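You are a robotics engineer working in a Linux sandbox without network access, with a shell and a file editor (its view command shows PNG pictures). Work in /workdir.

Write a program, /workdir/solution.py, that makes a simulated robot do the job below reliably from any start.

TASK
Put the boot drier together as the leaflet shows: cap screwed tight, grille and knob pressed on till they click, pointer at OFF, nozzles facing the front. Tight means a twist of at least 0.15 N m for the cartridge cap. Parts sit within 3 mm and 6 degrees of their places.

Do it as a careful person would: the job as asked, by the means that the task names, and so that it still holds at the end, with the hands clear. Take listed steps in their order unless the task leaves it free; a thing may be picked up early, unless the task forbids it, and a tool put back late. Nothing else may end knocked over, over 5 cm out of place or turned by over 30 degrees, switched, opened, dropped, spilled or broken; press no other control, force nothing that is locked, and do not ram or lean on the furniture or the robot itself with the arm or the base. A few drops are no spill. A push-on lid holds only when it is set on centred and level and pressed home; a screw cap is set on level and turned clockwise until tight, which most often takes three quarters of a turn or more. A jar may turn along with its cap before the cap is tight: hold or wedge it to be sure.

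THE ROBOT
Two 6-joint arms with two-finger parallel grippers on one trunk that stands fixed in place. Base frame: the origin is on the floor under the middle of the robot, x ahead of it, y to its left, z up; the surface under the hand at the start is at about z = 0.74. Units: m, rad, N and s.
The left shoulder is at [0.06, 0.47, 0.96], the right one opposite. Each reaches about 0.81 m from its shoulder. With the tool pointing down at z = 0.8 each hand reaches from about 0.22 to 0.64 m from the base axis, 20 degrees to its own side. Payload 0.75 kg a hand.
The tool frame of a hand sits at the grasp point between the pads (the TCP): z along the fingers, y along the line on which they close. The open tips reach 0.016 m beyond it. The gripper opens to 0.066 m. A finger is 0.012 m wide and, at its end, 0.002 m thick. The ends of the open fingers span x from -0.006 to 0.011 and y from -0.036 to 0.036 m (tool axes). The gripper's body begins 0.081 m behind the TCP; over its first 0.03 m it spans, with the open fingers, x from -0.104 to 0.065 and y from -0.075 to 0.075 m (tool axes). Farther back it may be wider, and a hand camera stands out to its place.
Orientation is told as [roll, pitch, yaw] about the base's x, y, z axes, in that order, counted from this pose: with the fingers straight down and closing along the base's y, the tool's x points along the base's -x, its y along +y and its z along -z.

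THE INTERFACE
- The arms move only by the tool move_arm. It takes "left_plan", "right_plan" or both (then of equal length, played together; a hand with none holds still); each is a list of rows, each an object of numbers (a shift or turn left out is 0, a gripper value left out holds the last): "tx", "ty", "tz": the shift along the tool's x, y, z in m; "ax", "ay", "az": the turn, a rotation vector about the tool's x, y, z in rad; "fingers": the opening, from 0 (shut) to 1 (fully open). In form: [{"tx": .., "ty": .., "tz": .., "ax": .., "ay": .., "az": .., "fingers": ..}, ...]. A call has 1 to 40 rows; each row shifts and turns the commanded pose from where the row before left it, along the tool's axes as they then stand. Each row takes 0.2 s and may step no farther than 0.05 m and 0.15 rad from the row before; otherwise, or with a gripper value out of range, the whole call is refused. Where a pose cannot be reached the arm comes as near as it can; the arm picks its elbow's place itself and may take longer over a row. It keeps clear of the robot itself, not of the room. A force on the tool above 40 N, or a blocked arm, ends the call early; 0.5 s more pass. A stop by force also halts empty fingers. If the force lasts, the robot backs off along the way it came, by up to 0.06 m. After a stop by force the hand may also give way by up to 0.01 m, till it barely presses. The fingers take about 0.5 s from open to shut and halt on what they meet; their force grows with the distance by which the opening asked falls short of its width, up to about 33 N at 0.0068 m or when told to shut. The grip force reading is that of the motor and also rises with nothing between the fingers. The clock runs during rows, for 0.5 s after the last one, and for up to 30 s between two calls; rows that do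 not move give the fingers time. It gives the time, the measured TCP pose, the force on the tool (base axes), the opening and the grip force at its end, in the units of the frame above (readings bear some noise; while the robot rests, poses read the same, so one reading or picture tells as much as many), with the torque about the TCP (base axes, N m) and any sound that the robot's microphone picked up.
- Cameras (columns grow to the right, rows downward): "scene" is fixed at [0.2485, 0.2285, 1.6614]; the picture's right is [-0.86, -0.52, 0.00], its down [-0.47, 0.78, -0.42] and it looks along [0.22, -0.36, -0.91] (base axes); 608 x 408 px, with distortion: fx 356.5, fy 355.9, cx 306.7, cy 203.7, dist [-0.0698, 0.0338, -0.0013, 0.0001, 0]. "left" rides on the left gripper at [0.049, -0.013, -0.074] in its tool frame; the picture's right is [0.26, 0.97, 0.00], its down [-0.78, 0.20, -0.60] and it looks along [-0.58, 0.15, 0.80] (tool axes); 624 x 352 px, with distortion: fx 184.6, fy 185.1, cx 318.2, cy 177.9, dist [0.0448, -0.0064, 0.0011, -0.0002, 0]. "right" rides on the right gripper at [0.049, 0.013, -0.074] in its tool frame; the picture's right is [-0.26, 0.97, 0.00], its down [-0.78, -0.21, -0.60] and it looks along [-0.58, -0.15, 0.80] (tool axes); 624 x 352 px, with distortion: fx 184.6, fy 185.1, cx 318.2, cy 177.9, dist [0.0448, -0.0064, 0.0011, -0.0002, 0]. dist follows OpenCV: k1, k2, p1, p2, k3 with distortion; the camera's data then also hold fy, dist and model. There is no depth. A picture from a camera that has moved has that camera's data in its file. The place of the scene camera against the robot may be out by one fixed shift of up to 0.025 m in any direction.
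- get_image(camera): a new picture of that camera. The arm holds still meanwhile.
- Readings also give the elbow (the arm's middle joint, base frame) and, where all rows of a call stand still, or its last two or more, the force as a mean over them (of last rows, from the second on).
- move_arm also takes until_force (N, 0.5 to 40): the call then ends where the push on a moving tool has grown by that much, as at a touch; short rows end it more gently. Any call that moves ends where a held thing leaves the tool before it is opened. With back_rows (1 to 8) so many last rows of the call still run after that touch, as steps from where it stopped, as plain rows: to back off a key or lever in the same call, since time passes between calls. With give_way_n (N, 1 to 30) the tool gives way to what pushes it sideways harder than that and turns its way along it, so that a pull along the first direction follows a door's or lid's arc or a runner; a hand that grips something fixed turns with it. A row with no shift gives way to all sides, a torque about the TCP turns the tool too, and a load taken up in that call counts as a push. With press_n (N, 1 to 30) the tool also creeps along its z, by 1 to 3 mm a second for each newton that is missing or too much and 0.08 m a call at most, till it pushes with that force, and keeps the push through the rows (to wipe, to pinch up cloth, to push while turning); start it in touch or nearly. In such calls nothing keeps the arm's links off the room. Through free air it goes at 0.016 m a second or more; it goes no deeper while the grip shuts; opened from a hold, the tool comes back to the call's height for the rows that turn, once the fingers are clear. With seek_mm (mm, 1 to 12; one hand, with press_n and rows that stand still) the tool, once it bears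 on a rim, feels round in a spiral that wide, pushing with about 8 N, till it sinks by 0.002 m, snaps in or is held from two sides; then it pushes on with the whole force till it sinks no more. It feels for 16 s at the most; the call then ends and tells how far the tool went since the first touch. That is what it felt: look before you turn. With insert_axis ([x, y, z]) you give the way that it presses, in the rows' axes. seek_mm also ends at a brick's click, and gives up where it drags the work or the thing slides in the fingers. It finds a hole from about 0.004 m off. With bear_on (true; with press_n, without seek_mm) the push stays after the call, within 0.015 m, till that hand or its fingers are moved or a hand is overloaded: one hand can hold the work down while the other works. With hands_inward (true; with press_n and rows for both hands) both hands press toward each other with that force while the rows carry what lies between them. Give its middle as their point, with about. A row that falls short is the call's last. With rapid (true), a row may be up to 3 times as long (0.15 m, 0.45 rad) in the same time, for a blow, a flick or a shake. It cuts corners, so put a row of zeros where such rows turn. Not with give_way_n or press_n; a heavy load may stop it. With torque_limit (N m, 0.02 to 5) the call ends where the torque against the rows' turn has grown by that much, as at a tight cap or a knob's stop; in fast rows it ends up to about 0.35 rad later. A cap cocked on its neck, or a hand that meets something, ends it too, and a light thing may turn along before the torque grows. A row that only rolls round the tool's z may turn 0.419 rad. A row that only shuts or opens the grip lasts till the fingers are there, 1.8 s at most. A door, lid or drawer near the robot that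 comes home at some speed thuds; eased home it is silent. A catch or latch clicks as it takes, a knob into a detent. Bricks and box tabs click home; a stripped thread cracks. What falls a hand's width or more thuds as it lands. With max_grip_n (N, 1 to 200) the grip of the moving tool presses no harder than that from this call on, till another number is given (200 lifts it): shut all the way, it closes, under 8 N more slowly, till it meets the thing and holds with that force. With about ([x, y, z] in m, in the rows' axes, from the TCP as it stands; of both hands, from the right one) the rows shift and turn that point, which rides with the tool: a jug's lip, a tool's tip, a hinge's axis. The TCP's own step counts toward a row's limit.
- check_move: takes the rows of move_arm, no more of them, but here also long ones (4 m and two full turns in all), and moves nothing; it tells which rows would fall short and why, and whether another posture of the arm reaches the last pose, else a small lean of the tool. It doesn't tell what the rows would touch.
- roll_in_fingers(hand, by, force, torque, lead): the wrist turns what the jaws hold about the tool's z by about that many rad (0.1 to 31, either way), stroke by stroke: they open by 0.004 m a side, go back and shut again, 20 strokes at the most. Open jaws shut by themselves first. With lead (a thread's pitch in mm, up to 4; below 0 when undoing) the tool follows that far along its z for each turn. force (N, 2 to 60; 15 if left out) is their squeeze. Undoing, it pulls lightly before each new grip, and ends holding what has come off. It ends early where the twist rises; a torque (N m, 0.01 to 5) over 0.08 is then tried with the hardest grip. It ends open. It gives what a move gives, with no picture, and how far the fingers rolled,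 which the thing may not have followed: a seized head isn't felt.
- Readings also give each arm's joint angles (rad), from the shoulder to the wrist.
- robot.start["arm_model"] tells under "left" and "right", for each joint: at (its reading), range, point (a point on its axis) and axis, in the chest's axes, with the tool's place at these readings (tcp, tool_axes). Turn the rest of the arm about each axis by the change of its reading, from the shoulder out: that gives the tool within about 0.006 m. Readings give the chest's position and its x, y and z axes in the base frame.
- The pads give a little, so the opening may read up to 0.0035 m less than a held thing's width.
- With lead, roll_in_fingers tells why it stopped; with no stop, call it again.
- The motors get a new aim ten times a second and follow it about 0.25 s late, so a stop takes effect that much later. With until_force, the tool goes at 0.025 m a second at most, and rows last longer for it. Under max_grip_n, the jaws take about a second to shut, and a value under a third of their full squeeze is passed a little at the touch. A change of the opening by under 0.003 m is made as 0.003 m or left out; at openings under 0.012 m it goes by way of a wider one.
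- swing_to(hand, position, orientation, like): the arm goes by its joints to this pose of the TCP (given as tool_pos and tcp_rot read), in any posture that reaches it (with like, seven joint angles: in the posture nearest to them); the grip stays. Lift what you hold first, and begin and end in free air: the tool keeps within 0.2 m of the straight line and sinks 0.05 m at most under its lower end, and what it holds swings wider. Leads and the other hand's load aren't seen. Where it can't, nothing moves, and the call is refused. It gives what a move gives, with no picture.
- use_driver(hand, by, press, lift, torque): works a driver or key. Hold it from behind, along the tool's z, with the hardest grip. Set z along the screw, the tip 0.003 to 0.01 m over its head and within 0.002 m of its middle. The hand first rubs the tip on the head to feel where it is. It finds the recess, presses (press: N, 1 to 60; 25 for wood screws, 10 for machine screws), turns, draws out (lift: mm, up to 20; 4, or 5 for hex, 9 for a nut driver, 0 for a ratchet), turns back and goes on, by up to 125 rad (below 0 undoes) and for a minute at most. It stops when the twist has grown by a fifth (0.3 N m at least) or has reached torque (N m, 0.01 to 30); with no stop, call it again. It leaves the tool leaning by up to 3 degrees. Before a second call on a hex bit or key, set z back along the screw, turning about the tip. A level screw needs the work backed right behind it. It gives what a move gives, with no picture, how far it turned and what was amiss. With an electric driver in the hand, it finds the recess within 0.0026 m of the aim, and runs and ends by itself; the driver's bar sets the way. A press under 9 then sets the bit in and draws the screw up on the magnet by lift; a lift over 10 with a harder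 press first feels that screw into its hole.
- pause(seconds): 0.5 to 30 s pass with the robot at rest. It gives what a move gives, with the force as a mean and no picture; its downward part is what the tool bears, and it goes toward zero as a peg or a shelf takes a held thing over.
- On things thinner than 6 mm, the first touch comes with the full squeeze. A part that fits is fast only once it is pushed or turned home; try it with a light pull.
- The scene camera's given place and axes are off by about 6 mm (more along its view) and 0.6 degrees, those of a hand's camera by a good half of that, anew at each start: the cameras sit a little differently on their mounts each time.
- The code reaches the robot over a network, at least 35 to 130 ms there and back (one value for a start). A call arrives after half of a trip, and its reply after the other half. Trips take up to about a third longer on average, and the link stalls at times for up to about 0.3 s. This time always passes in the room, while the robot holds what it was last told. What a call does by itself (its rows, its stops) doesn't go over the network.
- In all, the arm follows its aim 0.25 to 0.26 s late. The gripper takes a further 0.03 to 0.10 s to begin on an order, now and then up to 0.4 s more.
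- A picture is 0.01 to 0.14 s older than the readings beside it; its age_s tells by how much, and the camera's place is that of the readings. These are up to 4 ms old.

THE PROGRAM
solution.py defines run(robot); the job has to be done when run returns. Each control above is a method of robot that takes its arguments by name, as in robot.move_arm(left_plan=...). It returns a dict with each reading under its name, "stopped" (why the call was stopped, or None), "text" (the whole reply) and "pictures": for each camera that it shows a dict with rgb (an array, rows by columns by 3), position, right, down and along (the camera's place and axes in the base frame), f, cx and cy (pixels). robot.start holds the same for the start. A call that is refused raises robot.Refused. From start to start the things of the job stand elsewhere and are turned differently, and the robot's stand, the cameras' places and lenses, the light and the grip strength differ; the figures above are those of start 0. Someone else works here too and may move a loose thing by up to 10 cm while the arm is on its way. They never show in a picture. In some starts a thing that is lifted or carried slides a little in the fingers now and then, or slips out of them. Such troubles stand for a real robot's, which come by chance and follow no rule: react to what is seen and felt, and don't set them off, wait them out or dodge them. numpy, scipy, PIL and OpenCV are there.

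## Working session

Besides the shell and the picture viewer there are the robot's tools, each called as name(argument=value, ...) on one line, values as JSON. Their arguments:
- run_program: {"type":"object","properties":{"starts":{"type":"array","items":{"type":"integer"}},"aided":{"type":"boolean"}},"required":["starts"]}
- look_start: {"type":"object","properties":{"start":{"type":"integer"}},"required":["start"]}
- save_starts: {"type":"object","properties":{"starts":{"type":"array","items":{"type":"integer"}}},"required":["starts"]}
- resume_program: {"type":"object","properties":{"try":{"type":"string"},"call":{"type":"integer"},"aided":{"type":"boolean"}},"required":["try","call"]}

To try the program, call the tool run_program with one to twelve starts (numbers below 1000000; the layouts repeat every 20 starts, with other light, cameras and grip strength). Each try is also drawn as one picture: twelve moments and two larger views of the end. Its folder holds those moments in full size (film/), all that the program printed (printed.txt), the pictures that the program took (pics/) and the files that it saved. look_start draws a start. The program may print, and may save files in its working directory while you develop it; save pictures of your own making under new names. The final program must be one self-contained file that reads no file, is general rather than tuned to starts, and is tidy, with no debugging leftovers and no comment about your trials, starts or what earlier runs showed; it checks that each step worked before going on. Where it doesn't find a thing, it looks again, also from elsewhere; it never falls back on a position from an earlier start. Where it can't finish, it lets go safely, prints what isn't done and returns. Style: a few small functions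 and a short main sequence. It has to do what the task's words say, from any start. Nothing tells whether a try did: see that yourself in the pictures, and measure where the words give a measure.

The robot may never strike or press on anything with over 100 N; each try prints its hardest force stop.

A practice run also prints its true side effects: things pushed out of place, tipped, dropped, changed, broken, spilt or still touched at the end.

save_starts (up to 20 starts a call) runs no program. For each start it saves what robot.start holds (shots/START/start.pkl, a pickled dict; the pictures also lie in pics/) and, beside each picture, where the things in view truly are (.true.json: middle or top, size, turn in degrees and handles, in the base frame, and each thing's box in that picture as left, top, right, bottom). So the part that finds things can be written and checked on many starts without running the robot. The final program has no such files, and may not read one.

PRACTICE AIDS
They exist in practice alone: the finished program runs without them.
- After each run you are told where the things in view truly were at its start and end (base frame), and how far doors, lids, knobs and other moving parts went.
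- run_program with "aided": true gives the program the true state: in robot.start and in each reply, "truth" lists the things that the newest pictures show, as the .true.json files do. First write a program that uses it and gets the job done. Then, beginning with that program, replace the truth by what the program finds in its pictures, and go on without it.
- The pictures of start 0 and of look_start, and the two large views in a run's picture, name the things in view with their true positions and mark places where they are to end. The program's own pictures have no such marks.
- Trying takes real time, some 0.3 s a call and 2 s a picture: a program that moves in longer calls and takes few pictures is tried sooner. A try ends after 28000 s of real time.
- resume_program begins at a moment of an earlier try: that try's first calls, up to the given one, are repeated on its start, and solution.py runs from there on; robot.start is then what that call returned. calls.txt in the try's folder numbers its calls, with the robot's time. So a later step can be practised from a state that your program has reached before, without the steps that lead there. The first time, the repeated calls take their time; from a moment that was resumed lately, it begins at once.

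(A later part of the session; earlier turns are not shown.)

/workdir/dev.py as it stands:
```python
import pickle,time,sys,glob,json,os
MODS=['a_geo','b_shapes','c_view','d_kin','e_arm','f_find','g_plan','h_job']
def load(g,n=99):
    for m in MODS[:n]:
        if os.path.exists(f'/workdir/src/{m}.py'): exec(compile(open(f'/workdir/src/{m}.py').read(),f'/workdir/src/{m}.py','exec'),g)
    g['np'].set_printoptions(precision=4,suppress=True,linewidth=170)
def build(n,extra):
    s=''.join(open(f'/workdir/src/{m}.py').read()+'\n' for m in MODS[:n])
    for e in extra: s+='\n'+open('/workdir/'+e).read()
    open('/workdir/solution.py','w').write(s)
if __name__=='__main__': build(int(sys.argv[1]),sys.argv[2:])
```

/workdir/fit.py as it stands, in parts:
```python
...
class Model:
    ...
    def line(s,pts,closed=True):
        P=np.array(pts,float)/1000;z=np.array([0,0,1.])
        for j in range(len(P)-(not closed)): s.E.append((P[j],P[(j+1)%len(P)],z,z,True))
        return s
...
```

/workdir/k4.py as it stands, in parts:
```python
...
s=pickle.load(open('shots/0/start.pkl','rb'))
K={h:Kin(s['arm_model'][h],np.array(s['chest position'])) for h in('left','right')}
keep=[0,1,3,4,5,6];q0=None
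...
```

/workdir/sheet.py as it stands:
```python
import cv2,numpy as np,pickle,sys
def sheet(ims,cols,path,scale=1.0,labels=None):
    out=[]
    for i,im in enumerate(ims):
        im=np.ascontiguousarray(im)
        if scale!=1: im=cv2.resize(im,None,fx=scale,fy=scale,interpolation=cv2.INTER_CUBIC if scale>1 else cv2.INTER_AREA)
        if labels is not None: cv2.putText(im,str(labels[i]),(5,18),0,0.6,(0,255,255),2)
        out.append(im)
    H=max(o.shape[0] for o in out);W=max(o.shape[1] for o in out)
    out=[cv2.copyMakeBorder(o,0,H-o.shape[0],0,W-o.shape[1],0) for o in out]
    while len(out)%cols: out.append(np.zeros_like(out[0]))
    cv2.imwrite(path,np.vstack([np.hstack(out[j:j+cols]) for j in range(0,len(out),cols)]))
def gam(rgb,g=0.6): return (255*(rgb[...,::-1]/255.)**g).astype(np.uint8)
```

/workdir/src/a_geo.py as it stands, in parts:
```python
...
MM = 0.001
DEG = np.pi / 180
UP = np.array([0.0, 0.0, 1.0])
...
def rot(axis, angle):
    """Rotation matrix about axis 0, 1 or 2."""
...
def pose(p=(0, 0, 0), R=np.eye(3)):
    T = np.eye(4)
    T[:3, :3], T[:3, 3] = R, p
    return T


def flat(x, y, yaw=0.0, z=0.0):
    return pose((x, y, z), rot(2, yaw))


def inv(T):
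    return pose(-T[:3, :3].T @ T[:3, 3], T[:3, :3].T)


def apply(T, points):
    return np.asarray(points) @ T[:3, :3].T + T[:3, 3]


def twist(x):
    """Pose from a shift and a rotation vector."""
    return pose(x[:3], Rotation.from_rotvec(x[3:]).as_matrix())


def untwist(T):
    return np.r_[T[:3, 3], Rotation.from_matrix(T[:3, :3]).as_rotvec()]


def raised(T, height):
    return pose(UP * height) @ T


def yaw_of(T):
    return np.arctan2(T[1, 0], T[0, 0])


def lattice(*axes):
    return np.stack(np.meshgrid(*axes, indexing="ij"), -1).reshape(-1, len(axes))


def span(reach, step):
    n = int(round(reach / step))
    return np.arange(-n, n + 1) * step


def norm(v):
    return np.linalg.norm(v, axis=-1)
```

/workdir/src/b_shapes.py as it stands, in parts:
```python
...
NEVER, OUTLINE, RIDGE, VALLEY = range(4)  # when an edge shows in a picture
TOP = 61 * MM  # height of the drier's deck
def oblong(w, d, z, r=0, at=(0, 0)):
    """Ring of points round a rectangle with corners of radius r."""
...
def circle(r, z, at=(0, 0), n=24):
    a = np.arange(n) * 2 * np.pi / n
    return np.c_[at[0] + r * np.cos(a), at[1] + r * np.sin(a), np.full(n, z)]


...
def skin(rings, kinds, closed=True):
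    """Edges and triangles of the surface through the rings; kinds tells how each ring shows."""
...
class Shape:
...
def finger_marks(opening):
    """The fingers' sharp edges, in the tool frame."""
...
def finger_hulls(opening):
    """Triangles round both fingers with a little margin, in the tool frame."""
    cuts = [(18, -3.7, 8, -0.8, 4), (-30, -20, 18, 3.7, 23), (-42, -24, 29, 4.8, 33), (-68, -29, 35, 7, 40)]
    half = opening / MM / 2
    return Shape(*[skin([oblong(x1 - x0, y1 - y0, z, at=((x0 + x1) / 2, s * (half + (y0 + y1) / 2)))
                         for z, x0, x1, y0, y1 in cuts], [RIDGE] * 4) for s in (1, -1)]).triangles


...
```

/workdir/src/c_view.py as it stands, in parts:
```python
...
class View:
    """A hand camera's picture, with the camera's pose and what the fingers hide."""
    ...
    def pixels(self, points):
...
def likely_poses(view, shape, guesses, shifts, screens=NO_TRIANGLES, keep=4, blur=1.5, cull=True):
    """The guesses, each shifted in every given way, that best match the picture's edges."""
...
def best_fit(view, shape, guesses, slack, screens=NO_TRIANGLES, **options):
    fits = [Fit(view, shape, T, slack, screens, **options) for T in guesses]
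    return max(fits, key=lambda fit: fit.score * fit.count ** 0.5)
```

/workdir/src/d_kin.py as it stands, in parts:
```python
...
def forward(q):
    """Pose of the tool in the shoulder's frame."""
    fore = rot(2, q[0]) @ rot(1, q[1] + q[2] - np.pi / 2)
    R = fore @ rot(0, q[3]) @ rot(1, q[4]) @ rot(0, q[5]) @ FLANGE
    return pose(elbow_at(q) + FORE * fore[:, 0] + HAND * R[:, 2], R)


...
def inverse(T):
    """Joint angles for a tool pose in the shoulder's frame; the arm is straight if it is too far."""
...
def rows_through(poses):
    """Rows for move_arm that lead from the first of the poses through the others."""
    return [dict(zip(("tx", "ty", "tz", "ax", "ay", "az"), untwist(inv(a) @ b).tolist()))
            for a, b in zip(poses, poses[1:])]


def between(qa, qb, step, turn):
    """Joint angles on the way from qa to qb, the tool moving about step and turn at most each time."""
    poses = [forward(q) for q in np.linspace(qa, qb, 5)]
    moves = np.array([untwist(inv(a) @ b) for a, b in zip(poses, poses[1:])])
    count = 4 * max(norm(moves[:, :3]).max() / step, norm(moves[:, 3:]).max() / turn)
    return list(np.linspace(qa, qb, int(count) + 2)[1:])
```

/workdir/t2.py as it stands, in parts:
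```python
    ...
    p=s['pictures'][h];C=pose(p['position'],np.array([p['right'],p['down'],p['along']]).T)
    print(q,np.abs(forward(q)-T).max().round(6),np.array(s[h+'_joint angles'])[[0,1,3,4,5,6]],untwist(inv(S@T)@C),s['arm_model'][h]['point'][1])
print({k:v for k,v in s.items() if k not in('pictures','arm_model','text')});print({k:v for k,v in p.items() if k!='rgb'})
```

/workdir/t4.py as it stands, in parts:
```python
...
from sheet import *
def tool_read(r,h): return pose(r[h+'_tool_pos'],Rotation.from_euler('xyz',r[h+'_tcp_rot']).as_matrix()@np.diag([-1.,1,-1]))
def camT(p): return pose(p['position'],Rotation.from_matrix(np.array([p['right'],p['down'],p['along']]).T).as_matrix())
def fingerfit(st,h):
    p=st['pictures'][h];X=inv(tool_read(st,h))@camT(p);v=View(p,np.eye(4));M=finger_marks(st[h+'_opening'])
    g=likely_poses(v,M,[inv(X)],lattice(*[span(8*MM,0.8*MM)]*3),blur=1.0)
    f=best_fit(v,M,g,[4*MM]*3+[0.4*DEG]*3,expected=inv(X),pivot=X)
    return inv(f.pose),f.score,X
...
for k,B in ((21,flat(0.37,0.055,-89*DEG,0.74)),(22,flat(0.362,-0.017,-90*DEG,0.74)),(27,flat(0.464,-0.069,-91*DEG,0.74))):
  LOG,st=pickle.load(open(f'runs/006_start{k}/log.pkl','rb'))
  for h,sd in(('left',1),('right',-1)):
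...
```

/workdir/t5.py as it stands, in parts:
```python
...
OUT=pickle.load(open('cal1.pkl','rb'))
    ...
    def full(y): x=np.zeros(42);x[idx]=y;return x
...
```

```bash
cd /workdir && cat > t6.py <<'EOF'
from t5 import *
from sheet import *
CAL={}
for key,o in OUT.items():
  N=[n for n in o['N'] if n['score']>0.7]
  for n in N:
    W=np.linalg.inv(np.linalg.inv(n['W']+1e-6*np.eye(6))*1.0+np.diag([0.3e-3]*3+[1.2e-3]*3)**2);n['L']=np.linalg.cholesky(W).T
  def cam(x,q,o=o): return o['S0']@twist(x[6:12])@forward(q+x[:6])@o['XT']@twist(x[12:18])
  sig=np.r_[[0.05]*6,[0.02]*6,[0.002]*3+[0.007]*3,0.02]
  def sc(C,s): C=C.copy();C[:3,3]=(C[:3,3]-UP*TOP)*(1+s)+UP*TOP;return C
  def f(x): return np.r_[np.ravel([n['L']@untwist(cam(x,n['q'])@inv(sc(n['C'],x[18]))) for n in N]),x/sig]
  r=least_squares(f,np.zeros(19),loss='soft_l1',f_scale=2,x_scale=sig);x=r.x;CAL[key]=x
  print(key,'%.1f'%r.cost,(x[6:]*1000).round(1))
def box(lo,hi):
    c=(np.add(lo,hi)/2)[:2];w,d=np.subtract(hi,lo)[:2];return skin([oblong(w,d,lo[2],at=c),oblong(w,d,hi[2],at=c)],[RIDGE]*2)
G=Shape(box((-35,-75,-110),(25,75,-81)),box((-104,-24,-132),(-55,24,-88)),box((30,-25,-100),(65,25,-62)),box((-30,-30,-200),(30,30,-110)))
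ims=[]
for k in (22,27):
  LOG,st=pickle.load(open(f'runs/006_start{k}/log.pkl','rb'))
  for l in [l for l in LOG if l['tag']=='body']:
    xl,xr=CAL[k,'left'],CAL[k,'right'];v=View(l['pics']['left'],cam(xl,l['ql'],OUT[k,'left']))
    T=OUT[k,'right']['S0']@twist(xr[6:12])@forward(l['q']+xr[:6])
    Z=4;im=cv2.resize(gam(l['pics']['left']['rgb']),None,fx=Z,fy=Z,interpolation=cv2.INTER_CUBIC)
    for S,col in((G,(0,255,0)),(finger_marks(0.066),(0,0,255))):
      for a,b in zip(S.a,S.b):
        uv=(v.pixels(apply(T,np.array([a,b])))+0.5)*Z;cv2.line(im,tuple(uv[0].astype(int).tolist()),tuple(uv[1].astype(int).tolist()),col,1)
    c=((v.pixels(apply(T,[0,0,-0.08]))+0.5)*Z).astype(int);im=cv2.copyMakeBorder(im,300,300,300,300,0);ims.append(im[c[1]:c[1]+600,c[0]:c[0]+600])
sheet(ims,3,'v/a.png',0.9)
EOF
python3 t6.py
```

```text
(21, 'left') 94.4 [-6.1  0.2  1.3 -4.6 -7.  -2.   0.  -0.2 -1.  -0.6  0.2  0.7 -4.1]
(21, 'right') 72.1 [ 3.8  0.8  1.9  0.3 -1.5  0.3  0.5  0.  -0.2 -0.3 -2.2 -3.  -2.9]
(22, 'left') 36.4 [-7.5  0.3  2.3  0.1 -1.5 -1.6  0.3 -1.1 -0.2 -1.7 -0.4 -1.  -2.2]
(22, 'right') 53.2 [-3.5  1.7  4.   1.3  0.4 -0.4 -0.2 -1.7 -0.1 -6.8 -0.6 -0.7 -4.9]
(27, 'left') 23.4 [ 8.9  1.   4.   0.6 -3.4 -2.3  0.1 -1.2  0.1 -1.9  2.9  0.9 -1.5]
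(27, 'right') 33.4 [-2.1  5.8  2.7 -6.3  4.3  1.1  0.4 -0.6 -1.2 -1.1 -1.4 -0.4 -2.3]
```

View /workdir/v/a.png

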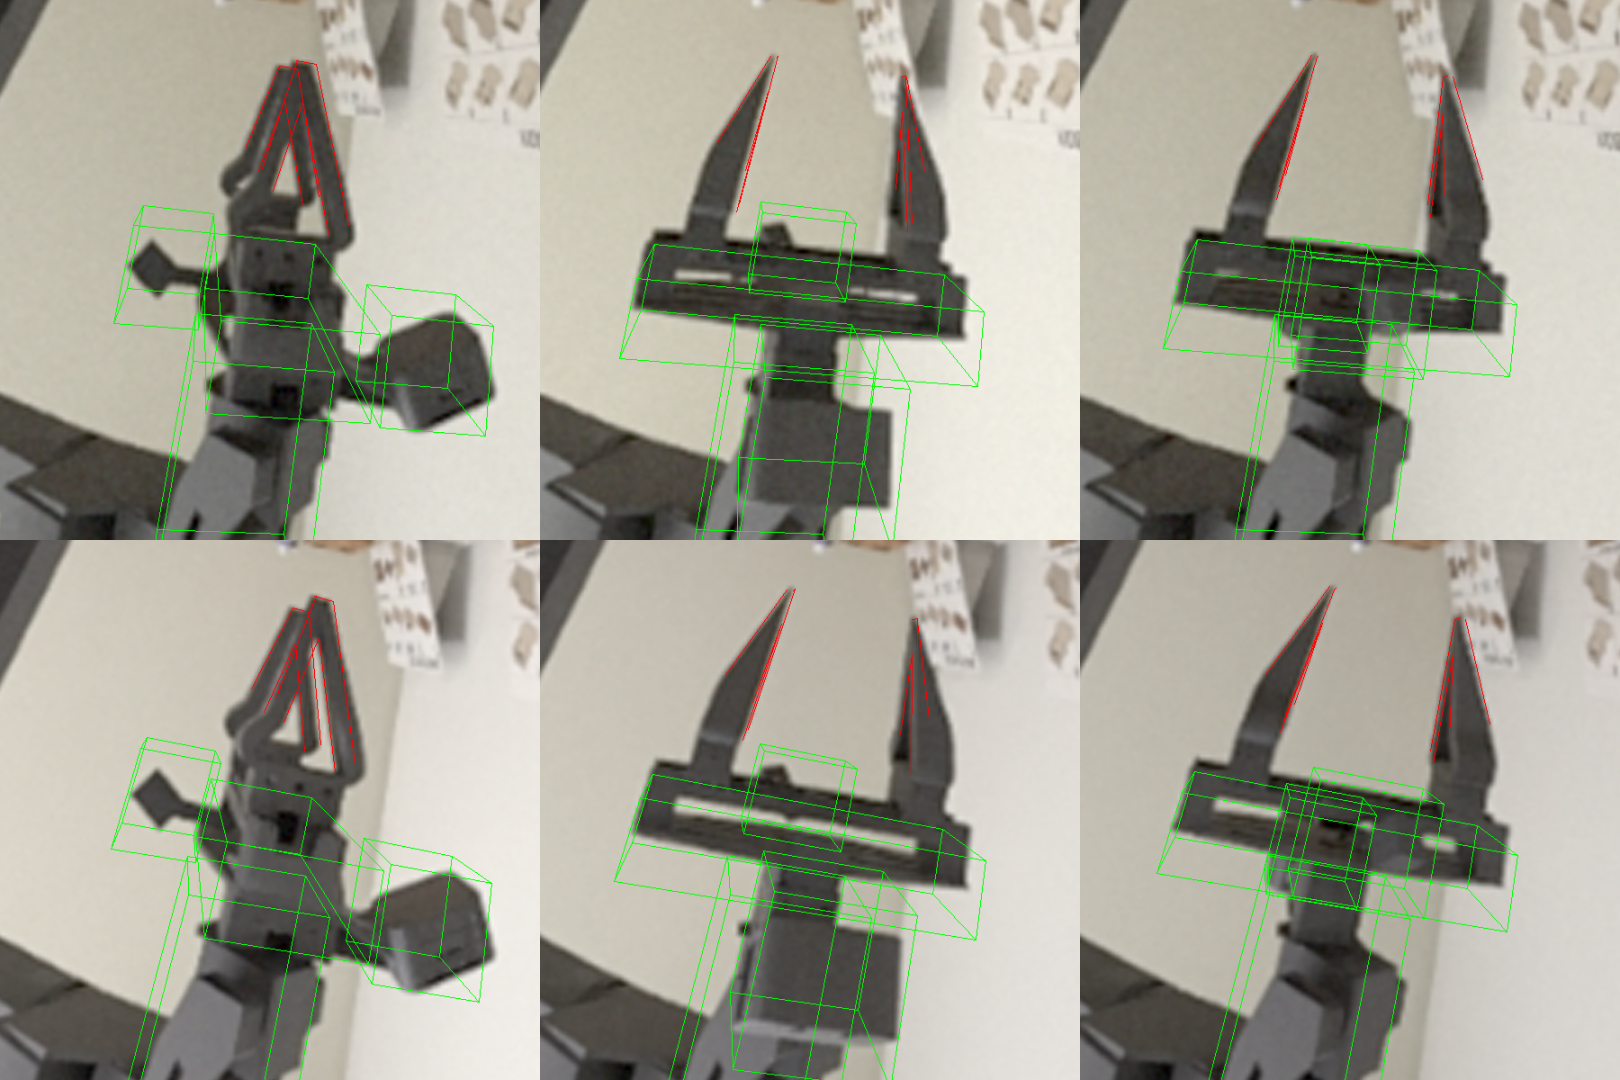

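```bash
cd /workdir && cat > t7.py <<'EOF'
from dev import *
load(globals(),4)
def jac(q):
    T=forward(q);J=[]
    for d in np.eye(6)*1e-6:
        T2=forward(q+d);J.append(np.r_[T2[:3,3]-T[:3,3],Rotation.from_matrix(T2[:3,:3]@T[:3,:3].T).as_rotvec()]/1e-6)
    return np.array(J).T
for k in (21,22,27):
  LOG,st=pickle.load(open(f'runs/006_start{k}/log.pkl','rb'))
  for h in('left','right'):
    N=[l for l in LOG if l['hand']==h and l['tag']=='near']
    tau=np.array([jac(l['q']).T@np.r_[l['r'][h+'_wrist_force'],l['r'][h+'_torque']] for l in N]);off=np.array([l['aim']-l['q'] for l in N])
    dt=tau[0::2]-tau[1::2];do=off[0::2]-off[1::2]
    kp=-(dt*do).sum(0)/(do*do).sum(0);print(k,h,'kp',kp.round(0),'res',(dt+kp*do).std(0).round(2),'fric',np.abs(dt).mean(0).round(2)/2)
for l in N[:12]:print((l['aim']-l['q'])*1000,np.sign(l['aim']-l['a0']),jac(l['q']).T@np.r_[l['r'][h+'_wrist_force'],l['r'][h+'_torque']])
EOF
python3 t7.py
```

```text
21 left kp [  91.   30.  274.   41. -134.    6.] res [0.27 2.73 2.47 0.28 3.54 0.05] fric [0.235 1.37  2.565 0.155 1.255 0.03 ]
21 right kp [ 31.  -2. 349.  15.  48.   5.] res [0.69 2.54 3.4  0.32 4.49 0.04] fric [0.33  1.115 2.98  0.14  1.925 0.025]
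22 left kp [ 51.  26. 249.  27. -73.   4.] res [0.41 1.87 3.53 0.26 3.57 0.04] fric [0.205 0.935 2.04  0.13  1.455 0.025]
22 right kp [ 67.  42. 205.  35. -68.  -2.] res [0.36 2.16 3.98 0.27 3.23 0.03] fric [0.255 1.19  1.985 0.165 1.155 0.015]
27 left kp [115.  18. 386.  36. 193.   5.] res [0.33 2.26 2.05 0.29 3.81 0.03] fric [0.27  1.005 2.66  0.15  1.69  0.02 ]
27 right kp [ 97.  -5. 284.  49. 140.   5.] res [0.62 2.3  3.92 0.22 4.42 0.04] fric [0.335 1.035 3.05  0.125 2.03  0.025]
[ -5.7446   1.1807 -11.3578   9.3148  -4.2725  -9.2442] [-1.  1. -1. -1. -1. -1.] [-0.8731  1.9907  4.9069  0.4912  3.8311  0.0056]
[ -2.3642 -44.0685  12.2207  16.5321  -2.0725  -3.1331] [ 1. -1.  1.  1.  1.  1.] [ 0.9599 -0.5076 -4.1803 -0.2592 -3.8978 -0.0356]
[ 0.3984  2.3354 21.7277  5.8559 -4.6776 -6.3015] [ 1.  1.  1.  1.  1. -1.] [-0.2375 -1.9352 -1.5476 -0.1883 -0.3517  0.0351]
[ -2.4389 -33.5318  -3.142   -0.7519  -5.6867   2.3857] [-1. -1. -1. -1. -1.  1.] [ 0.3364  2.1708  1.1241  0.209  -0.0313 -0.0731]
[ -0.5177   5.511  -11.2107  13.8908  -3.3149 -12.7756] [ 1.  1. -1.  1. -1. -1.] [-0.6487  1.0916  4.5387 -0.4374  3.5099  0.0174]
[ -6.5367 -40.579   14.0165  11.4601  -0.3638  -1.1316] [-1. -1.  1. -1.  1.  1.] [ 0.104  -0.5767 -4.5315  0.1368 -3.6923 -0.0061]
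[ -7.6795 -35.1023   1.3083  19.8485   9.1487  -8.3056] [-1. -1.  1.  1.  1. -1.] [ 0.6264 -0.2266 -4.4389  0.0013 -3.2819  0.0288]
[  0.6943   5.1515 -13.4864  14.0112  -3.6124  -9.8102] [ 1.  1. -1. -1. -1.  1.] [-0.6348  1.2718  4.507   0.0982  3.0445 -0.0116]
[ -8.4385   9.7299   7.7528  19.3171  -4.3655 -14.6619] [ 1.  1.  1.  1. -1.  1.] [-0.0973 -1.4168 -1.6405 -0.0938  0.0079  0.0147]
[-13.0796 -16.8737 -12.6096  14.9846   5.4968 -12.4994] [-1. -1. -1. -1.  1. -1.] [ 0.2492  2.0419  1.8526  0.234  -0.2932  0.058 ]
[ -7.5656 -26.1186   4.3114  11.6987  -7.9115  -8.1162] [-1. -1.  1. -1. -1. -1.] [ 0.6287 -0.0885 -3.9568  0.0288 -2.5166  0.0219]
[-1.3787  6.4539 -4.8313 16.1659 -5.4931 -6.5752] [ 1.  1. -1.  1.  1.  1.] [-0.2115  1.7013  4.6493  0.0978  2.3366 -0.0595]
```

```bash
cd /workdir && cat > src/e_arm.py <<'EOF'

# ---------------------------------------------------------------- an arm

BENCH = 0.74
WIDE = 66 * MM  # the jaws' full opening
DOWN = np.diag([-1.0, 1.0, -1.0])
PLAY = np.array([5, 31, 13, 5, 6.5, 6]) * 1e-3  # how far each joint's aim can move before friction yields


def camera_pose(picture):
    axes = np.array([picture["right"], picture["down"], picture["along"]]).T
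    return pose(picture["position"], Rotation.from_matrix(axes).as_matrix())


class Arm:
    """One arm: its calibration, its hand camera, and moves that make up for the joints' friction."""

    def __init__(self, robot, hand):
        start = robot.start
        self.robot, self.hand, self.side = robot, hand, 1 if hand == "left" else -1
        self.shoulder = pose(np.add(start["arm_model"][hand]["point"][1], start["chest position"]))
        self.note(start)
        self.aim, self.lead, self.way = self.q, np.zeros(6), np.zeros(6)
        self.mount, self.offsets, self.tweak = raised(self.shoulder, -BENCH), np.zeros(6), np.eye(4)
        self.eye = inv(self.shoulder @ forward(self.q)) @ camera_pose(start["pictures"][hand])
        self.locate_eye(start["pictures"][hand])

    def note(self, reply):
        R = Rotation.from_euler("xyz", reply[self.hand + "_tcp_rot"]).as_matrix() @ DOWN
        self.q = inverse(inv(self.shoulder) @ pose(reply[self.hand + "_tool_pos"], R))
        self.opening, self.reply = reply[self.hand + "_opening"], reply

    def tool(self, q=None):
        return self.mount @ forward((self.q if q is None else q) + self.offsets) @ self.tweak

    def joints(self, T):
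        return inverse(inv(self.mount) @ T @ inv(self.tweak)) - self.offsets

    def picture(self):
        return self.robot.get_image(camera=self.hand)["pictures"][self.hand]

    def view(self, picture, q=None):
        return View(picture, self.tool(q) @ self.eye, apply(inv(self.eye), finger_hulls(self.opening)))

    def look(self):
        return self.view(self.picture())

    def locate_eye(self, picture):
        """Finds where the camera really sits on the hand, from the fingers in its picture."""
        view, marks, told = View(picture, np.eye(4)), finger_marks(self.opening), inv(self.eye)
        guesses = likely_poses(view, marks, [told], lattice(*[span(9 * MM, 0.9 * MM)] * 3), blur=1.0)
        fit = best_fit(view, marks, guesses, [4 * MM] * 3 + [0.3 * DEG] * 3, expected=told, pivot=self.eye)
        if fit.score > 0.6:
            self.eye = inv(fit.pose)

    def calibrate(self, sightings):
        """Fits the arm's errors to sightings of the drier: (joint angles, camera pose, weight)."""
        spread = np.array([0.04] * 6 + [1, 1, 0.006, 0.008, 0.008, 1] + [0.0015] * 3 + [0.004] * 3)
        level = flat(*self.mount[:2, 3], yaw_of(self.mount), self.shoulder[2, 3] - BENCH)
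        noise = np.diag([0.4 * MM] * 3 + [0.0015] * 3) ** 2
        roots = [np.linalg.cholesky(np.linalg.inv(np.linalg.inv(w + np.eye(6)) + noise)).T for _, _, w in sightings]

        def misfit(x):
            self.offsets, self.mount, self.tweak = x[:6], level @ twist(x[6:12]), twist(x[12:])
            return np.concatenate([x / spread] + [root @ untwist(self.tool(q) @ self.eye @ inv(camera))
                                                  for (q, camera, _), root in zip(sightings, roots)])
        misfit(least_squares(misfit, np.zeros(18), loss="soft_l1", f_scale=2, x_scale=spread.clip(0, 0.05)).x)

    def send(self, rows, **options):
        """Plays the rows; tells why they were stopped, if they were."""
        for k in range(0, len(rows), 40):
            self.note(self.robot.move_arm(**{self.hand + "_plan": rows[k:k + 40]}, **options))
            if self.reply["stopped"]:
                return self.reply["stopped"]

    def follow(self, path, step=35 * MM, **options):
        """Goes through the joint angles of the path, each joint's aim leading by its play."""
        aims, q, lag, way = [self.aim], self.q, self.aim - self.q, self.way
        for goal in path:
            moves = np.abs(goal - q) > 0.8e-3
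            way = np.where(moves, np.sign(goal - q), way)
            lag = np.where(moves, self.lead + way * PLAY / 2, lag)
            if np.abs(q + lag - aims[-1]).max() > 3e-3:
                aims += between(aims[-1], q + lag, 35 * MM, 0.12)
            before, q = q, np.where(moves, goal, q)
            aims += between(aims[-1], q + lag, step, min(0.12, 6 * step))
        stopped = self.send(rows_through([forward(aim) for aim in aims + aims[-1:]]), **options)
        self.way = way
        if stopped or np.abs(aims[-1] - self.q - lag).max() > 0.08:
            self.lost_aim()
            return stopped
        self.aim, stuck = aims[-1], np.abs(self.q - before) < 0.8e-3
        self.lead = np.where(moves, self.aim - self.q - way * PLAY * np.where(stuck, 0.35, 0.5), self.lead)

    def lost_aim(self):
        """After the robot has changed the aim by itself: take it to lie where it mostly does."""
        self.lead = np.zeros(6)
        self.aim = self.q + self.way * PLAY / 2

    def line(self, T, step=8 * MM, **options):
        """Moves the tool straight to T."""
        here = self.tool()
        x = untwist(inv(here) @ T)
        parts = int(norm(x[:3]) / max(step, 8 * MM)) + 1
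        return self.follow([self.joints(here @ twist(x * (k + 1) / parts)) for k in range(parts)], step, **options)

    def jaws(self, opening):
        self.send([{"fingers": float(np.clip(opening / WIDE, 0, 1))}, {"tz": 0.0}])
EOF
cat > e5.py <<'EOF'
import pickle
def run(robot):
    np.set_printoptions(precision=1,suppress=True,linewidth=170)
    rng=np.random.default_rng(1)
    L,R=Arm(robot,'left'),Arm(robot,'right')
    for a in(L,R):a.follow([a.joints(pose([0.25,0.42*a.side,0.36],DOWN))])
    a=R
    # reach boundary
    for b in(0.7,0.6,0.5,0.45,0.4,0.35,0.3,0.25,0.2):
        q=np.array([0.8,1.0,b,0,1.9,0.8]);r=robot.check_move(right_plan=rows_through([forward(x) for x in[a.aim]+between(a.aim,q,0.1,0.3)]));print(b,r['text'][:200])
    for name,T in(('mid',pose([0.42,-0.1,0.25],DOWN)),('far',pose([0.5,-0.02,0.24],rot(2,0.3)@rot(1,-0.45)@DOWN))):
        q=a.joints(T);print(name,q*1000);a.follow([a.joints(raised(T,0.05))]);print('transit',untwist(raised(T,0.05)@inv(a.tool()))[3:]*1000,(T[:3,3]+UP*0.05-a.tool()[:3,3])*1000)
        a.line(T);print('line',(T[:3,3]-a.tool()[:3,3])*1000,(q-a.q)*1000)
        for k in range(8):
            d=rng.normal(0,8e-3,6)*([1,0,0,1,1,1] if k<5 else 1);g=a.q+d;print(' want',d*1000)
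            for i in range(3):
                a.follow([g],5*MM);print('    err',(g-a.q)*1000,(forward(g)-forward(a.q))[:3,3]*1000)
EOF
python3 dev.py 5 e5.py
```

```text
(no output)
```

run_program(starts=[20], aided=true)

```text
start 20: the program ran to its end; ended at 77 s after 63 calls; force stops 0; side effects: none; picture: runs/007_start20/film.png
truly, at the start (base frame, m): boot drier base middle [0.446, -0.02, 0.775], turned -89.0 degrees; pleated air filter middle [0.321, 0.188, 0.75], turned -82.0 degrees; scent cartridge middle [0.594, 0.187, 0.765], turned -43.0 degrees; drip catcher middle [0.43, -0.224, 0.749], turned -165.0 degrees; air duct middle [0.399, 0.251, 0.819], turned -130.0 degrees; shoe nozzle middle [0.507, 0.172, 0.774], turned -148.0 degrees; air duct middle [0.556, -0.335, 0.819], turned -178.0 degrees; shoe nozzle middle [0.519, -0.211, 0.774], turned -92.0 degrees; duct brace middle [0.587, -0.104, 0.747], turned -94.0 degrees; filter grille middle [0.418, 0.17, 0.747], turned -90.0 degrees; cartridge cap middle [0.577, 0.133, 0.753], turned -90.0 degrees; timer knob middle [0.338, -0.263, 0.75], turned -142.0 degrees; green lace strap middle [0.345, 0.337, 0.757], turned -90.0 degrees; white lace strap middle [0.385, 0.337, 0.757], turned -90.0 degrees; red lace strap middle [0.425, 0.337, 0.757], turned -90.0 degrees; red polish tin middle [0.335, -0.415, 0.748], turned -90.0 degrees
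truly, at the end (base frame, m): boot drier base middle [0.446, -0.02, 0.775], turned -89.0 degrees; pleated air filter middle [0.321, 0.188, 0.75], turned -82.0 degrees; scent cartridge middle [0.594, 0.187, 0.765], turned -43.0 degrees; drip catcher middle [0.43, -0.224, 0.749], turned -165.0 degrees; air duct middle [0.399, 0.251, 0.819], turned -130.0 degrees; shoe nozzle middle [0.507, 0.172, 0.774], turned -148.0 degrees; air duct middle [0.556, -0.335, 0.819], turned -178.0 degrees; shoe nozzle middle [0.519, -0.211, 0.774], turned -92.0 degrees; duct brace middle [0.587, -0.104, 0.747], turned -94.0 degrees; filter grille middle [0.418, 0.17, 0.747], turned -90.0 degrees; cartridge cap middle [0.577, 0.133, 0.753], turned -90.0 degrees; timer knob middle [0.338, -0.263, 0.75], turned -142.0 degrees; leaflet middle [0.729, -0.019, 0.88], turned -91.0 degrees; tongue of the washed left trainer middle [0.462, 0.452, 0.828], turned to -0.0 degrees (shut 0.0, open 50.0); green lace strap middle [0.345, 0.337, 0.757], turned -90.0 degrees; white lace strap middle [0.385, 0.337, 0.757], turned -90.0 degrees
truly, parts that move: tongue of the washed left trainer turns from 0 (shut) to 50 (open) degrees: -0 at the start, -0 to -0 on the way, -0 at the end
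 [-0.5  0.6 -0.6]
 want [16.9 -8.9 -3.  16.3  5.2  5.3]
    err [ 0.6 -3.3  3.6 -3.4 -3.4 -0.6] [ 0.2 -0.3  0.6]
    err [-0.3  2.3 -7.8 -0.4  6.5 -1.1] [ 0.3 -0.   1.1]
    err [-0.8  1.  -0.8  1.   2.1  4.3] [-0.  -0.3 -0.3]
 want [ -4.1 -13.2   1.3   0.9  -9.8  -5.5]
    err [-1.2 -8.2  4.1  0.4 -9.8 -2.6] [1.  0.2 3. ]
    err [-0.1  3.7  1.   1.7 -0.9 -1.3] [-0.1  0.3 -2.2]
    err [0.6 2.3 4.9 0.9 2.8 6.4] [-1.3 -0.6 -2.7]
 want [-0.6 -7.6 -0.8  0.8  0.3 -4.1]
    err [ 0.6 -7.   0.  -1.4 -3.1 -3.2] [0.2 0.2 3.7]
    err [ 0.2  2.8 -2.5  3.1 -2.  -5. ] [ 0.2  1.2 -0.6]
    err [ 0.3  3.6 -2.  -1.2 10.8  2.1] [-1.1 -1.2 -1.3]
far [ 871.5  798.8  660.2 -246.3 1304.6  590.9]
transit [-3.2  4.2 -0.9] [ 1.6  1.6 -1.4]
line [2.5 0.7 3.5] [ -2.2  -6.5   5.   -1.5 -16.7   2.6]
 want [ 4.7  0.   0.  -6.5  5.9 -4. ]
    err [ -1.2  -1.5  17.9   4.8 -16.7  -0. ] [ 0.   0.6 -4.7]
    err [-0.   3.2  6.3 -1.6 19.6  3.3] [-2.5 -3.8 -5.6]
    err [ 4.  -7.6 12.1 -4.9 -7.9  6.1] [-1.5  0.9  1.1]
 want [  7.   -0.    0.   -0.2 -10.   -2.5]
    err [ 3.   2.2 -9.1  1.3  4.4 -3.7] [-1.1  1.9  1.6]
    err [ -1.4   3.2 -10.8   2.    1.1  -3.4] [1.3 0.8 1.8]
    err [ -0.2  -1.4   7.4  -4.7 -11.8   7.9] [ 1.4  0.3 -0.8]
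 want [ 0.4  0.  -0.  -8.9  1.6 -3.7]
    err [ 0.4  0.6 -0.1  6.   3.8 -4.7] [-1.4  0.3 -0.9]
    err [ 1.   0.1  3.6 -2.9  0.2  2.6] [-0.4 -0.4 -1.3]
    err [ 0.4 -7.3  6.3 -2.  -8.6  0.1] [0.4 0.4 2.9]
 want [ 1.9  0.  -0.   2.   9.8 -2.4]
    err [ 1.   0.9 -7.1  0.9  0.4  1.6] [0.1 1.3 2. ]
    err [-1.8 -0.  -5.9  0.9  2.3 -2.8] [ 1.  -0.3  2. ]
    err [-0.1  0.1 -6.4 -2.5  4.7 -2.4] [ 0.5 -0.3  2.1]
 want [ -6.5   0.    0.    7.2  -2.8 -11.9]
    err [-0.6 -4.9 19.7  2.6 -6.1  6. ] [-1.3 -1.3 -3.9]
    err [-0.3 -0.6  6.3  3.   7.2 -4.3] [-1.7 -1.6 -2.6]
    err [  0.6   3.2 -15.   -2.4   4.7  -2. ] [1.  1.  3.2]
 want [ -0.9  -3.6   6.2   1.5 -13.   -9.6]
    err [ 0.7 -5.   9.1  0.1 -4.9  5.1] [-0.7 -0.1  0.1]
    err [ 2.3 -5.2 10.4 -3.8 -5.1  3.3] [-1.   0.  -0.1]
    err [ 1.4  4.4 -2.7 -3.8  4.3  0.6] [-0.3 -0.2 -1.9]
 want [ 7.1  5.4 -5.1 -0.   3.6  3.7]
    err [-1.9  1.8  6.1  8.1 -5.6 -5.6] [-0.3  0.4 -3.4]
    err [-0.8  5.1 -6.2  6.   7.2  0.1] [-0.7  0.1 -1.7]
    err [  0.5  -1.3  14.3  -2.8 -12.2   5. ] [ 0.1  0.1 -3.5]
 want [  7.    2.1  -0.8  -2.1   8.4 -18. ]
    err [ 1.4  4.4 -8.1  1.4  6.4  0.8] [-0.7  0.8 -0.3]
    err [ -0.1   3.7 -10.4  -2.5   3.4  -0.1] [1.1 0.4 1.3]
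    err [-0.8 -6.6 -0.9 -2.4 -6.2 -0.6] [1.5 0.4 4.9]
```

```bash
cd /workdir && cat runs/007_start20/printed.txt | head -50
```

```text
0.7 every row is in reach
0.6 every row is in reach
0.5 every row is in reach
0.45 every row is in reach
0.4 every row is in reach
0.35 every row is in reach
0.3 every row is in reach
0.25 every row is in reach
0.2 every row is in reach
mid [ 799.2  591.4  932.4    0.  1617.9  799.2]
transit [19. -2.  5.] [-0.3 -3.3  9.1]
line [-1.2 -0.8  3.8] [  0.9 -10.9   6.1  -0.8  -0.1   0.9]
 want [  2.8   0.    0.  -10.4   7.2   3.6]
    err [ 1.9  2.1 -4.1 -0.  -5.7  3.3] [0.7 2.1 0.1]
    err [ 0.7  1.2  5.3 -1.2  1.4  2. ] [-0.9 -0.8 -2.2]
    err [  0.5   3.2 -10.3  -0.8   5.7  -5.3] [0.6 0.7 1.4]
 want [-4.3  0.   0.   2.4  0.2  4.4]
    err [-1.2 -1.2  1.  -0.7 -9.4  2.5] [1.7 0.6 0.3]
    err [-0.1  0.2 -1.5 -3.7 -8.3 -2.5] [1.9 0.8 0.3]
    err [ 0.7 -0.9 12.7  1.9  0.4 -1.6] [-2.3 -1.3 -3.3]
 want [-5.9 -0.  -0.   4.8  0.3 -2.3]
    err [-2.3 -1.1  3.8  2.2  7.5  1.2] [-1.1 -2.1 -0.6]
    err [ 1.5  1.6 -2.1 -3.7  2.4  1.6] [-0.1 -0.  -0.2]
    err [ 1.2  1.5 -0.6 -3.7  1.   1.4] [ 0.  -0.1 -0.6]
 want [-6.3 -0.   0.  -2.2 10.4  8.1]
    err [-2.2 -0.6  1.   5.4  4.7 -3.5] [-0.8 -0.9  0. ]
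    err [ -0.3  -1.5 -14.4  -0.3  -0.7  -1.7] [2.1 1.8 5. ]
    err [ 1.9 -2.3 11.9 -5.3 -6.3  0. ] [-0.7 -0.8 -2.4]
 want [-21.7  -0.   -0.   -3.4   1.7   1.7]
    err [ 0.1 -0.5  6.3  1.6 -4.9  1.8] [-0.4  0.1 -1.6]
    err [ 2.2  1.8 -8.9 -1.9 11.5 -0.3] [-1.   0.1  1.7]
    err [ 1.8 -0.9  3.6 -0.7 -3.9 -0.6] [-0.5  0.6 -0.6]
 want [16.9 -8.9 -3.  16.3  5.2  5.3]
    err [ 0.6 -3.3  3.6 -3.4 -3.4 -0.6] [ 0.2 -0.3  0.6]
    err [-0.3  2.3 -7.8 -0.4  6.5 -1.1] [ 0.3 -0.   1.1]
    err [-0.8  1.  -0.8  1.   2.1  4.3] [-0.  -0.3 -0.3]
 want [ -4.1 -13.2   1.3   0.9  -9.8  -5.5]
    err [-1.2 -8.2  4.1  0.4 -9.8 -2.6] [1.  0.2 3. ]
    err [-0.1  3.7  1.   1.7 -0.9 -1.3] [-0.1  0.3 -2.2]
    err [0.6 2.3 4.9 0.9 2.8 6.4] [-1.3 -0.6 -2.7]
 want [-0.6 -7.6 -0.8  0.8  0.3 -4.1]
    err [ 0.6 -7.   0.  -1.4 -3.1 -3.2] [0.2 0.2 3.7]
    err [ 0.2  2.8 -2.5  3.1 -2.  -5. ] [ 0.2  1.2 -0.6]
    err [ 0.3  3.6 -2.  -1.2 10.8  2.1] [-1.1 -1.2 -1.3]
far [ 871.5  798.8  660.2 -246.3 1304.6  590.9]
transit [-3.2  4.2 -0.9] [ 1.6  1.6 -1.4]
line [2.5 0.7 3.5] [ -2.2  -6.5   5.   -1.5 -16.7   2.6]
 want [ 4.7  0.   0.  -6.5  5.9 -4. ]
    err [ -1.2  -1.5  17.9   4.8 -16.7  -0. ] [ 0.   0.6 -4.7]
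    err [-0.   3.2  6.3 -1.6 19.6  3.3] [-2.5 -3.8 -5.6]
```

```bash
cd /workdir && cat > e6.py <<'EOF'
import pickle
def run(robot):
    np.set_printoptions(precision=1,suppress=True,linewidth=170)
    L,R=Arm(robot,'left'),Arm(robot,'right')
    for a in(L,R):a.follow([a.joints(pose([0.25,0.42*a.side,0.36],DOWN))])
    a=R;LOG=[]
    T=pose([0.48,-0.04,0.25],rot(2,0.3)@rot(1,-0.45)@DOWN);q=a.joints(T);a.follow([q]);print(a.reply['text'])
    W=a.shoulder@forward(q);rpy=Rotation.from_matrix(W[:3,:3]@DOWN).as_euler('xyz')
    a.note(robot.swing_to(hand='right',position=W[:3,3].tolist(),orientation=rpy.tolist()));print(a.reply['text']);aim=q.copy();print(q*1000,(aim-a.q)*1000)
    for j in range(6):
        s=(4e-3 if j==1 else 2.5e-3)
        for d in [1]*10+[-1]*20+[1]*10:
            n=aim+np.eye(6)[j]*d*s;a.send(rows_through([forward(aim),forward(n)]));aim=n;LOG.append((j,aim-q,a.q-q))
    pickle.dump(LOG,open('log.pkl','wb'))
EOF
python3 dev.py 5 e6.py
cat > plot.py <<'EOF'
import cv2,numpy as np
COL=[(0,0,255),(0,160,0),(255,0,0),(0,160,200),(200,0,200),(160,160,0),(0,0,0),(128,128,128)]
def plot(series,W=560,H=330,grid=10,title=''):
    im=np.full((H,W,3),255,np.uint8);lo=min(np.min(s) for s in series);hi=max(np.max(s) for s in series);n=max(len(s) for s in series)
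    Y=lambda v:int(H-15-(v-lo)/(hi-lo+1e-9)*(H-30))
    for g in np.arange(np.ceil(lo/grid)*grid,hi,grid):cv2.line(im,(0,Y(g)),(W,Y(g)),(225,225,225));cv2.putText(im,'%g'%g,(0,Y(g)),0,0.35,(0,0,0))
    for k,s in enumerate(series):
        p=np.array([[25+i*(W-30)//max(n-1,1),Y(v)] for i,v in enumerate(s)]);cv2.polylines(im,[p],False,COL[k%8],1,cv2.LINE_AA)
        for x in p:cv2.circle(im,tuple(x.tolist()),2,COL[k%8],-1)
    cv2.putText(im,title,(40,14),0,0.5,(0,0,0));return im
EOF
```

```text
(no output)
```

run_program(starts=[20], aided=true)

```text
start 20: the program ran to its end; ended at 205 s after 244 calls; force stops 0; side effects: none; picture: runs/008_start20/film.png
truly, at the start (base frame, m): boot drier base middle [0.446, -0.02, 0.775], turned -89.0 degrees; pleated air filter middle [0.321, 0.188, 0.75], turned -82.0 degrees; scent cartridge middle [0.594, 0.187, 0.765], turned -43.0 degrees; drip catcher middle [0.43, -0.224, 0.749], turned -165.0 degrees; air duct middle [0.399, 0.251, 0.819], turned -130.0 degrees; shoe nozzle middle [0.507, 0.172, 0.774], turned -148.0 degrees; air duct middle [0.556, -0.335, 0.819], turned -178.0 degrees; shoe nozzle middle [0.519, -0.211, 0.774], turned -92.0 degrees; duct brace middle [0.587, -0.104, 0.747], turned -94.0 degrees; filter grille middle [0.418, 0.17, 0.747], turned -90.0 degrees; cartridge cap middle [0.577, 0.133, 0.753], turned -90.0 degrees; timer knob middle [0.338, -0.263, 0.75], turned -142.0 degrees; green lace strap middle [0.345, 0.337, 0.757], turned -90.0 degrees; white lace strap middle [0.385, 0.337, 0.757], turned -90.0 degrees; red lace strap middle [0.425, 0.337, 0.757], turned -90.0 degrees; red polish tin middle [0.335, -0.415, 0.748], turned -90.0 degrees
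truly, at the end (base frame, m): boot drier base middle [0.446, -0.02, 0.775], turned -89.0 degrees; pleated air filter middle [0.321, 0.188, 0.75], turned -82.0 degrees; scent cartridge middle [0.594, 0.187, 0.765], turned -43.0 degrees; drip catcher middle [0.43, -0.224, 0.749], turned -165.0 degrees; air duct middle [0.399, 0.251, 0.819], turned -130.0 degrees; shoe nozzle middle [0.507, 0.172, 0.774], turned -148.0 degrees; air duct middle [0.556, -0.335, 0.819], turned -178.0 degrees; shoe nozzle middle [0.519, -0.211, 0.774], turned -92.0 degrees; duct brace middle [0.587, -0.104, 0.747], turned -94.0 degrees; filter grille middle [0.418, 0.17, 0.747], turned -90.0 degrees; cartridge cap middle [0.577, 0.133, 0.753], turned -90.0 degrees; timer knob middle [0.338, -0.263, 0.75], turned -142.0 degrees; leaflet middle [0.729, -0.019, 0.88], turned -91.0 degrees; tongue of the washed left trainer middle [0.462, 0.452, 0.828], turned to -0.0 degrees (shut 0.0, open 50.0); green lace strap middle [0.345, 0.337, 0.757], turned -90.0 degrees; white lace strap middle [0.385, 0.337, 0.757], turned -90.0 degrees
truly, parts that move: tongue of the washed left trainer turns from 0 (shut) to 50 (open) degrees: -0 at the start, -0 to -0 on the way, -0 at the end
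t: 10.9
left_tool_pos: [0.2481, 0.4219, 1.0986]
left_tcp_rot: [-0.016, 0.0, 0.005]
left_wrist_force: [6.4, -1.5, 2.9]
left_torque: [0.04, -0.11, 0.01]
left_opening: 0.066
left_finger_force: 0.1
left_joint angles: [0.236, -0.538, 0.0, 1.941, 0.016, 1.735, 0.243]
left_elbow: [-0.039, 0.4938, 1.2479]
right_tool_pos: [0.4794, -0.0381, 0.9811]
right_tcp_rot: [-0.019, -0.442, 0.305]
right_wrist_force: [-11.7, -13.5, -3.8]
right_torque: [-0.11, 0.22, -0.06]
right_opening: 0.066
right_finger_force: 0.0
right_joint angles: [0.883, 0.658, 0.0, 0.909, -0.267, 1.218, 0.627]
right_elbow: [0.2071, -0.2919, 1.1611]
right joints allow a turn about the tool's z of: [2.443, -3.665]
chest position: [0.0, -0.0001, 0.9598]
chest axes: [[1.0, 0.0, 0.0], [0.0, 1.0, 0.0], [0.0, 0.0, 1.0]]
t: 11.7
left_tool_pos: [0.2481, 0.422, 1.0984]
left_tcp_rot: [-0.016, 0.0, 0.005]
left_wrist_force: [5.6, -2.7, 3.1]
left_torque: [0.0, -0.09, 0.05]
left_opening: 0.066
left_finger_force: 0.1
left_joint angles: [0.236, -0.538, 0.0, 1.941, 0.016, 1.735, 0.243]
left_elbow: [-0.0401, 0.4938, 1.2479]
right_tool_pos: [0.4791, -0.0387, 0.9782]
right_tcp_rot: [-0.016, -0.436, 0.303]
right_wrist_force: [4.9, 7.5, 4.5]
right_torque: [-0.19, 0.05, -0.06]
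right_opening: 0.066
right_finger_force: 0.2
right_joint angles: [0.881, 0.658, 0.0, 0.92, -0.262, 1.213, 0.628]
right_elbow: [0.2071, -0.2919, 1.1611]
chest position: [0.0, -0.0001, 0.9598]
chest axes: [[1.0, 0.0, 0.0], [0.0, 1.0, 0.0], [0.0, 0.0, 1.0]]
[ 876.1  637.9  917.8 -255.9 1212.   620.9] [ -4.9 -20.3   0.3   7.7  -1.9  -9.1]
```

```bash
cd /workdir && python3 -c "
from plot import *;from sheet import *
L=pickle.load(open('runs/008_start20/log.pkl','rb'))
sheet([plot([[l[2][i]*1000 for l in L if l[0]==j] for i in range(6)]+[[l[1][j]*1000 for l in L if l[0]==j]],title='joint %d (red0 green1 blue2 ochre3 magenta4 teal5, black aim)'%j) for j in range(6)],3,'v/a.png')"
```

```text
(no output)
```

View /workdir/v/a.png

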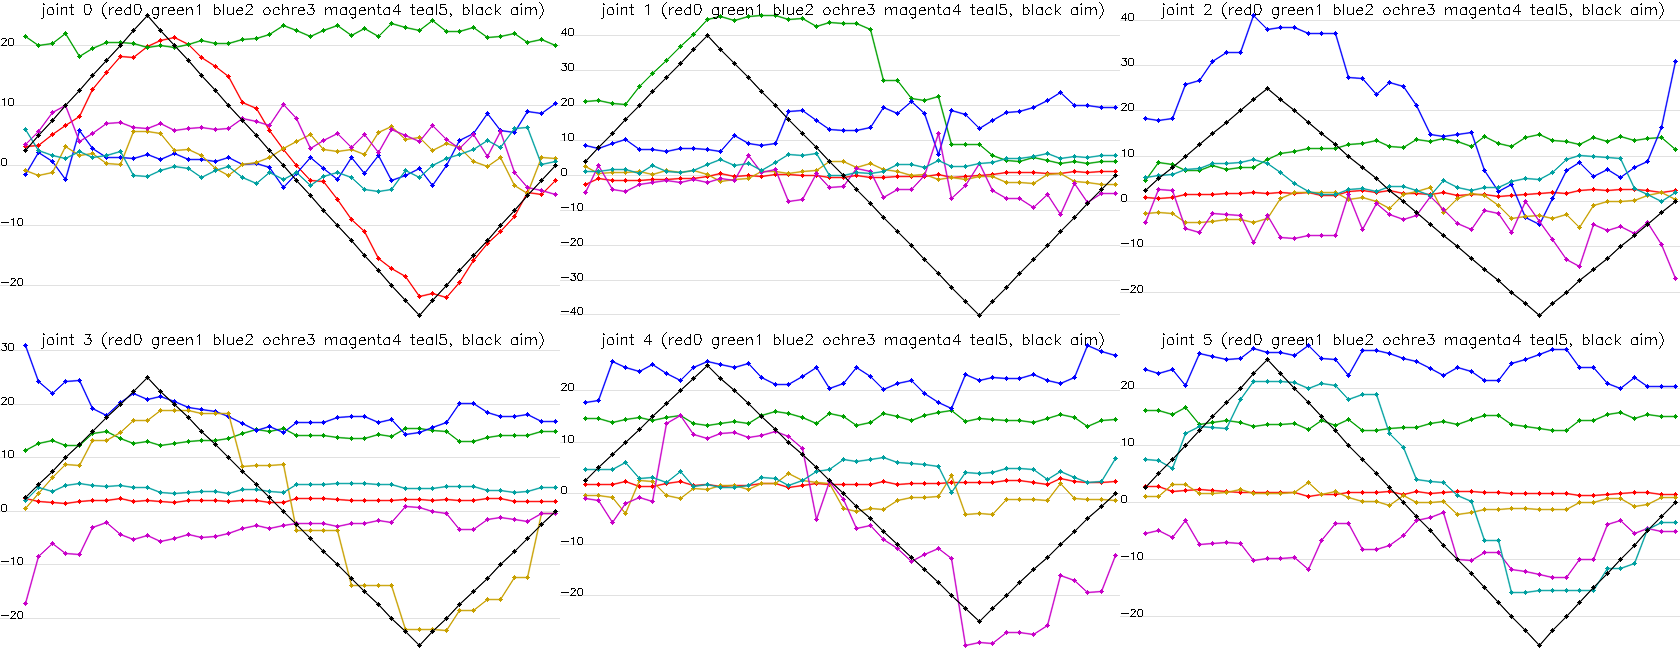

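```bash
cd /workdir && cat > e7.py <<'EOF'
import pickle
def run(robot):
    rng=np.random.default_rng(1)
    L,R=Arm(robot,'left'),Arm(robot,'right')
    for a in(L,R):a.follow([a.joints(pose([0.25,0.42*a.side,0.36],DOWN))])
    a=R;LOG=[]
    T=pose([0.48,-0.04,0.25],rot(2,0.3)@rot(1,-0.45)@DOWN);q=a.joints(T);a.follow([q])
    W=a.shoulder@forward(q);rpy=Rotation.from_matrix(W[:3,:3]@DOWN).as_euler('xyz')
    a.note(robot.swing_to(hand='right',position=W[:3,3].tolist(),orientation=rpy.tolist()));aim=q.copy()
    def rec(tag):LOG.append((tag,aim.copy(),a.q.copy(),np.array(a.reply['right_joint angles'])[[0,1,3,4,5,6]]))
    D=np.array([-20,-75,-35,30,30,30])*1e-3
    for name,DD,n,still in(('1',D,1,0),('2',D,2,0),('4',D,4,0),('10',D,10,0),('4b',D*[1,1,-1,1,-1,1],4,0),('4s',D*[0,1,0,0,0,0],4,0),('4still',D,4,3)):
        for k in range(14):
            g=q+rng.normal(0,4e-3,6)
            P=[aim,(aim+g+DD)/2,g+DD,g+DD]+list(np.linspace(g+DD,g,n+1)[1:])+[g]*still
            if n==1:P=[aim,g+DD*0.8,g+DD*0.8,g]
            try:a.send(rows_through([forward(x) for x in P]))
            except robot.Refused as e:print(e);continue
            aim=g;rec(name)
    for j in(3,2):
        for d in [1]*8+[-1]*16+[1]*8:
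            n=aim+np.eye(6)[j]*d*2.5e-3;a.send(rows_through([forward(aim),forward(n)]));aim=n;rec(j)
    pickle.dump(LOG,open('log.pkl','wb'))
EOF
python3 dev.py 5 e7.py
```

```text
(no output)
```

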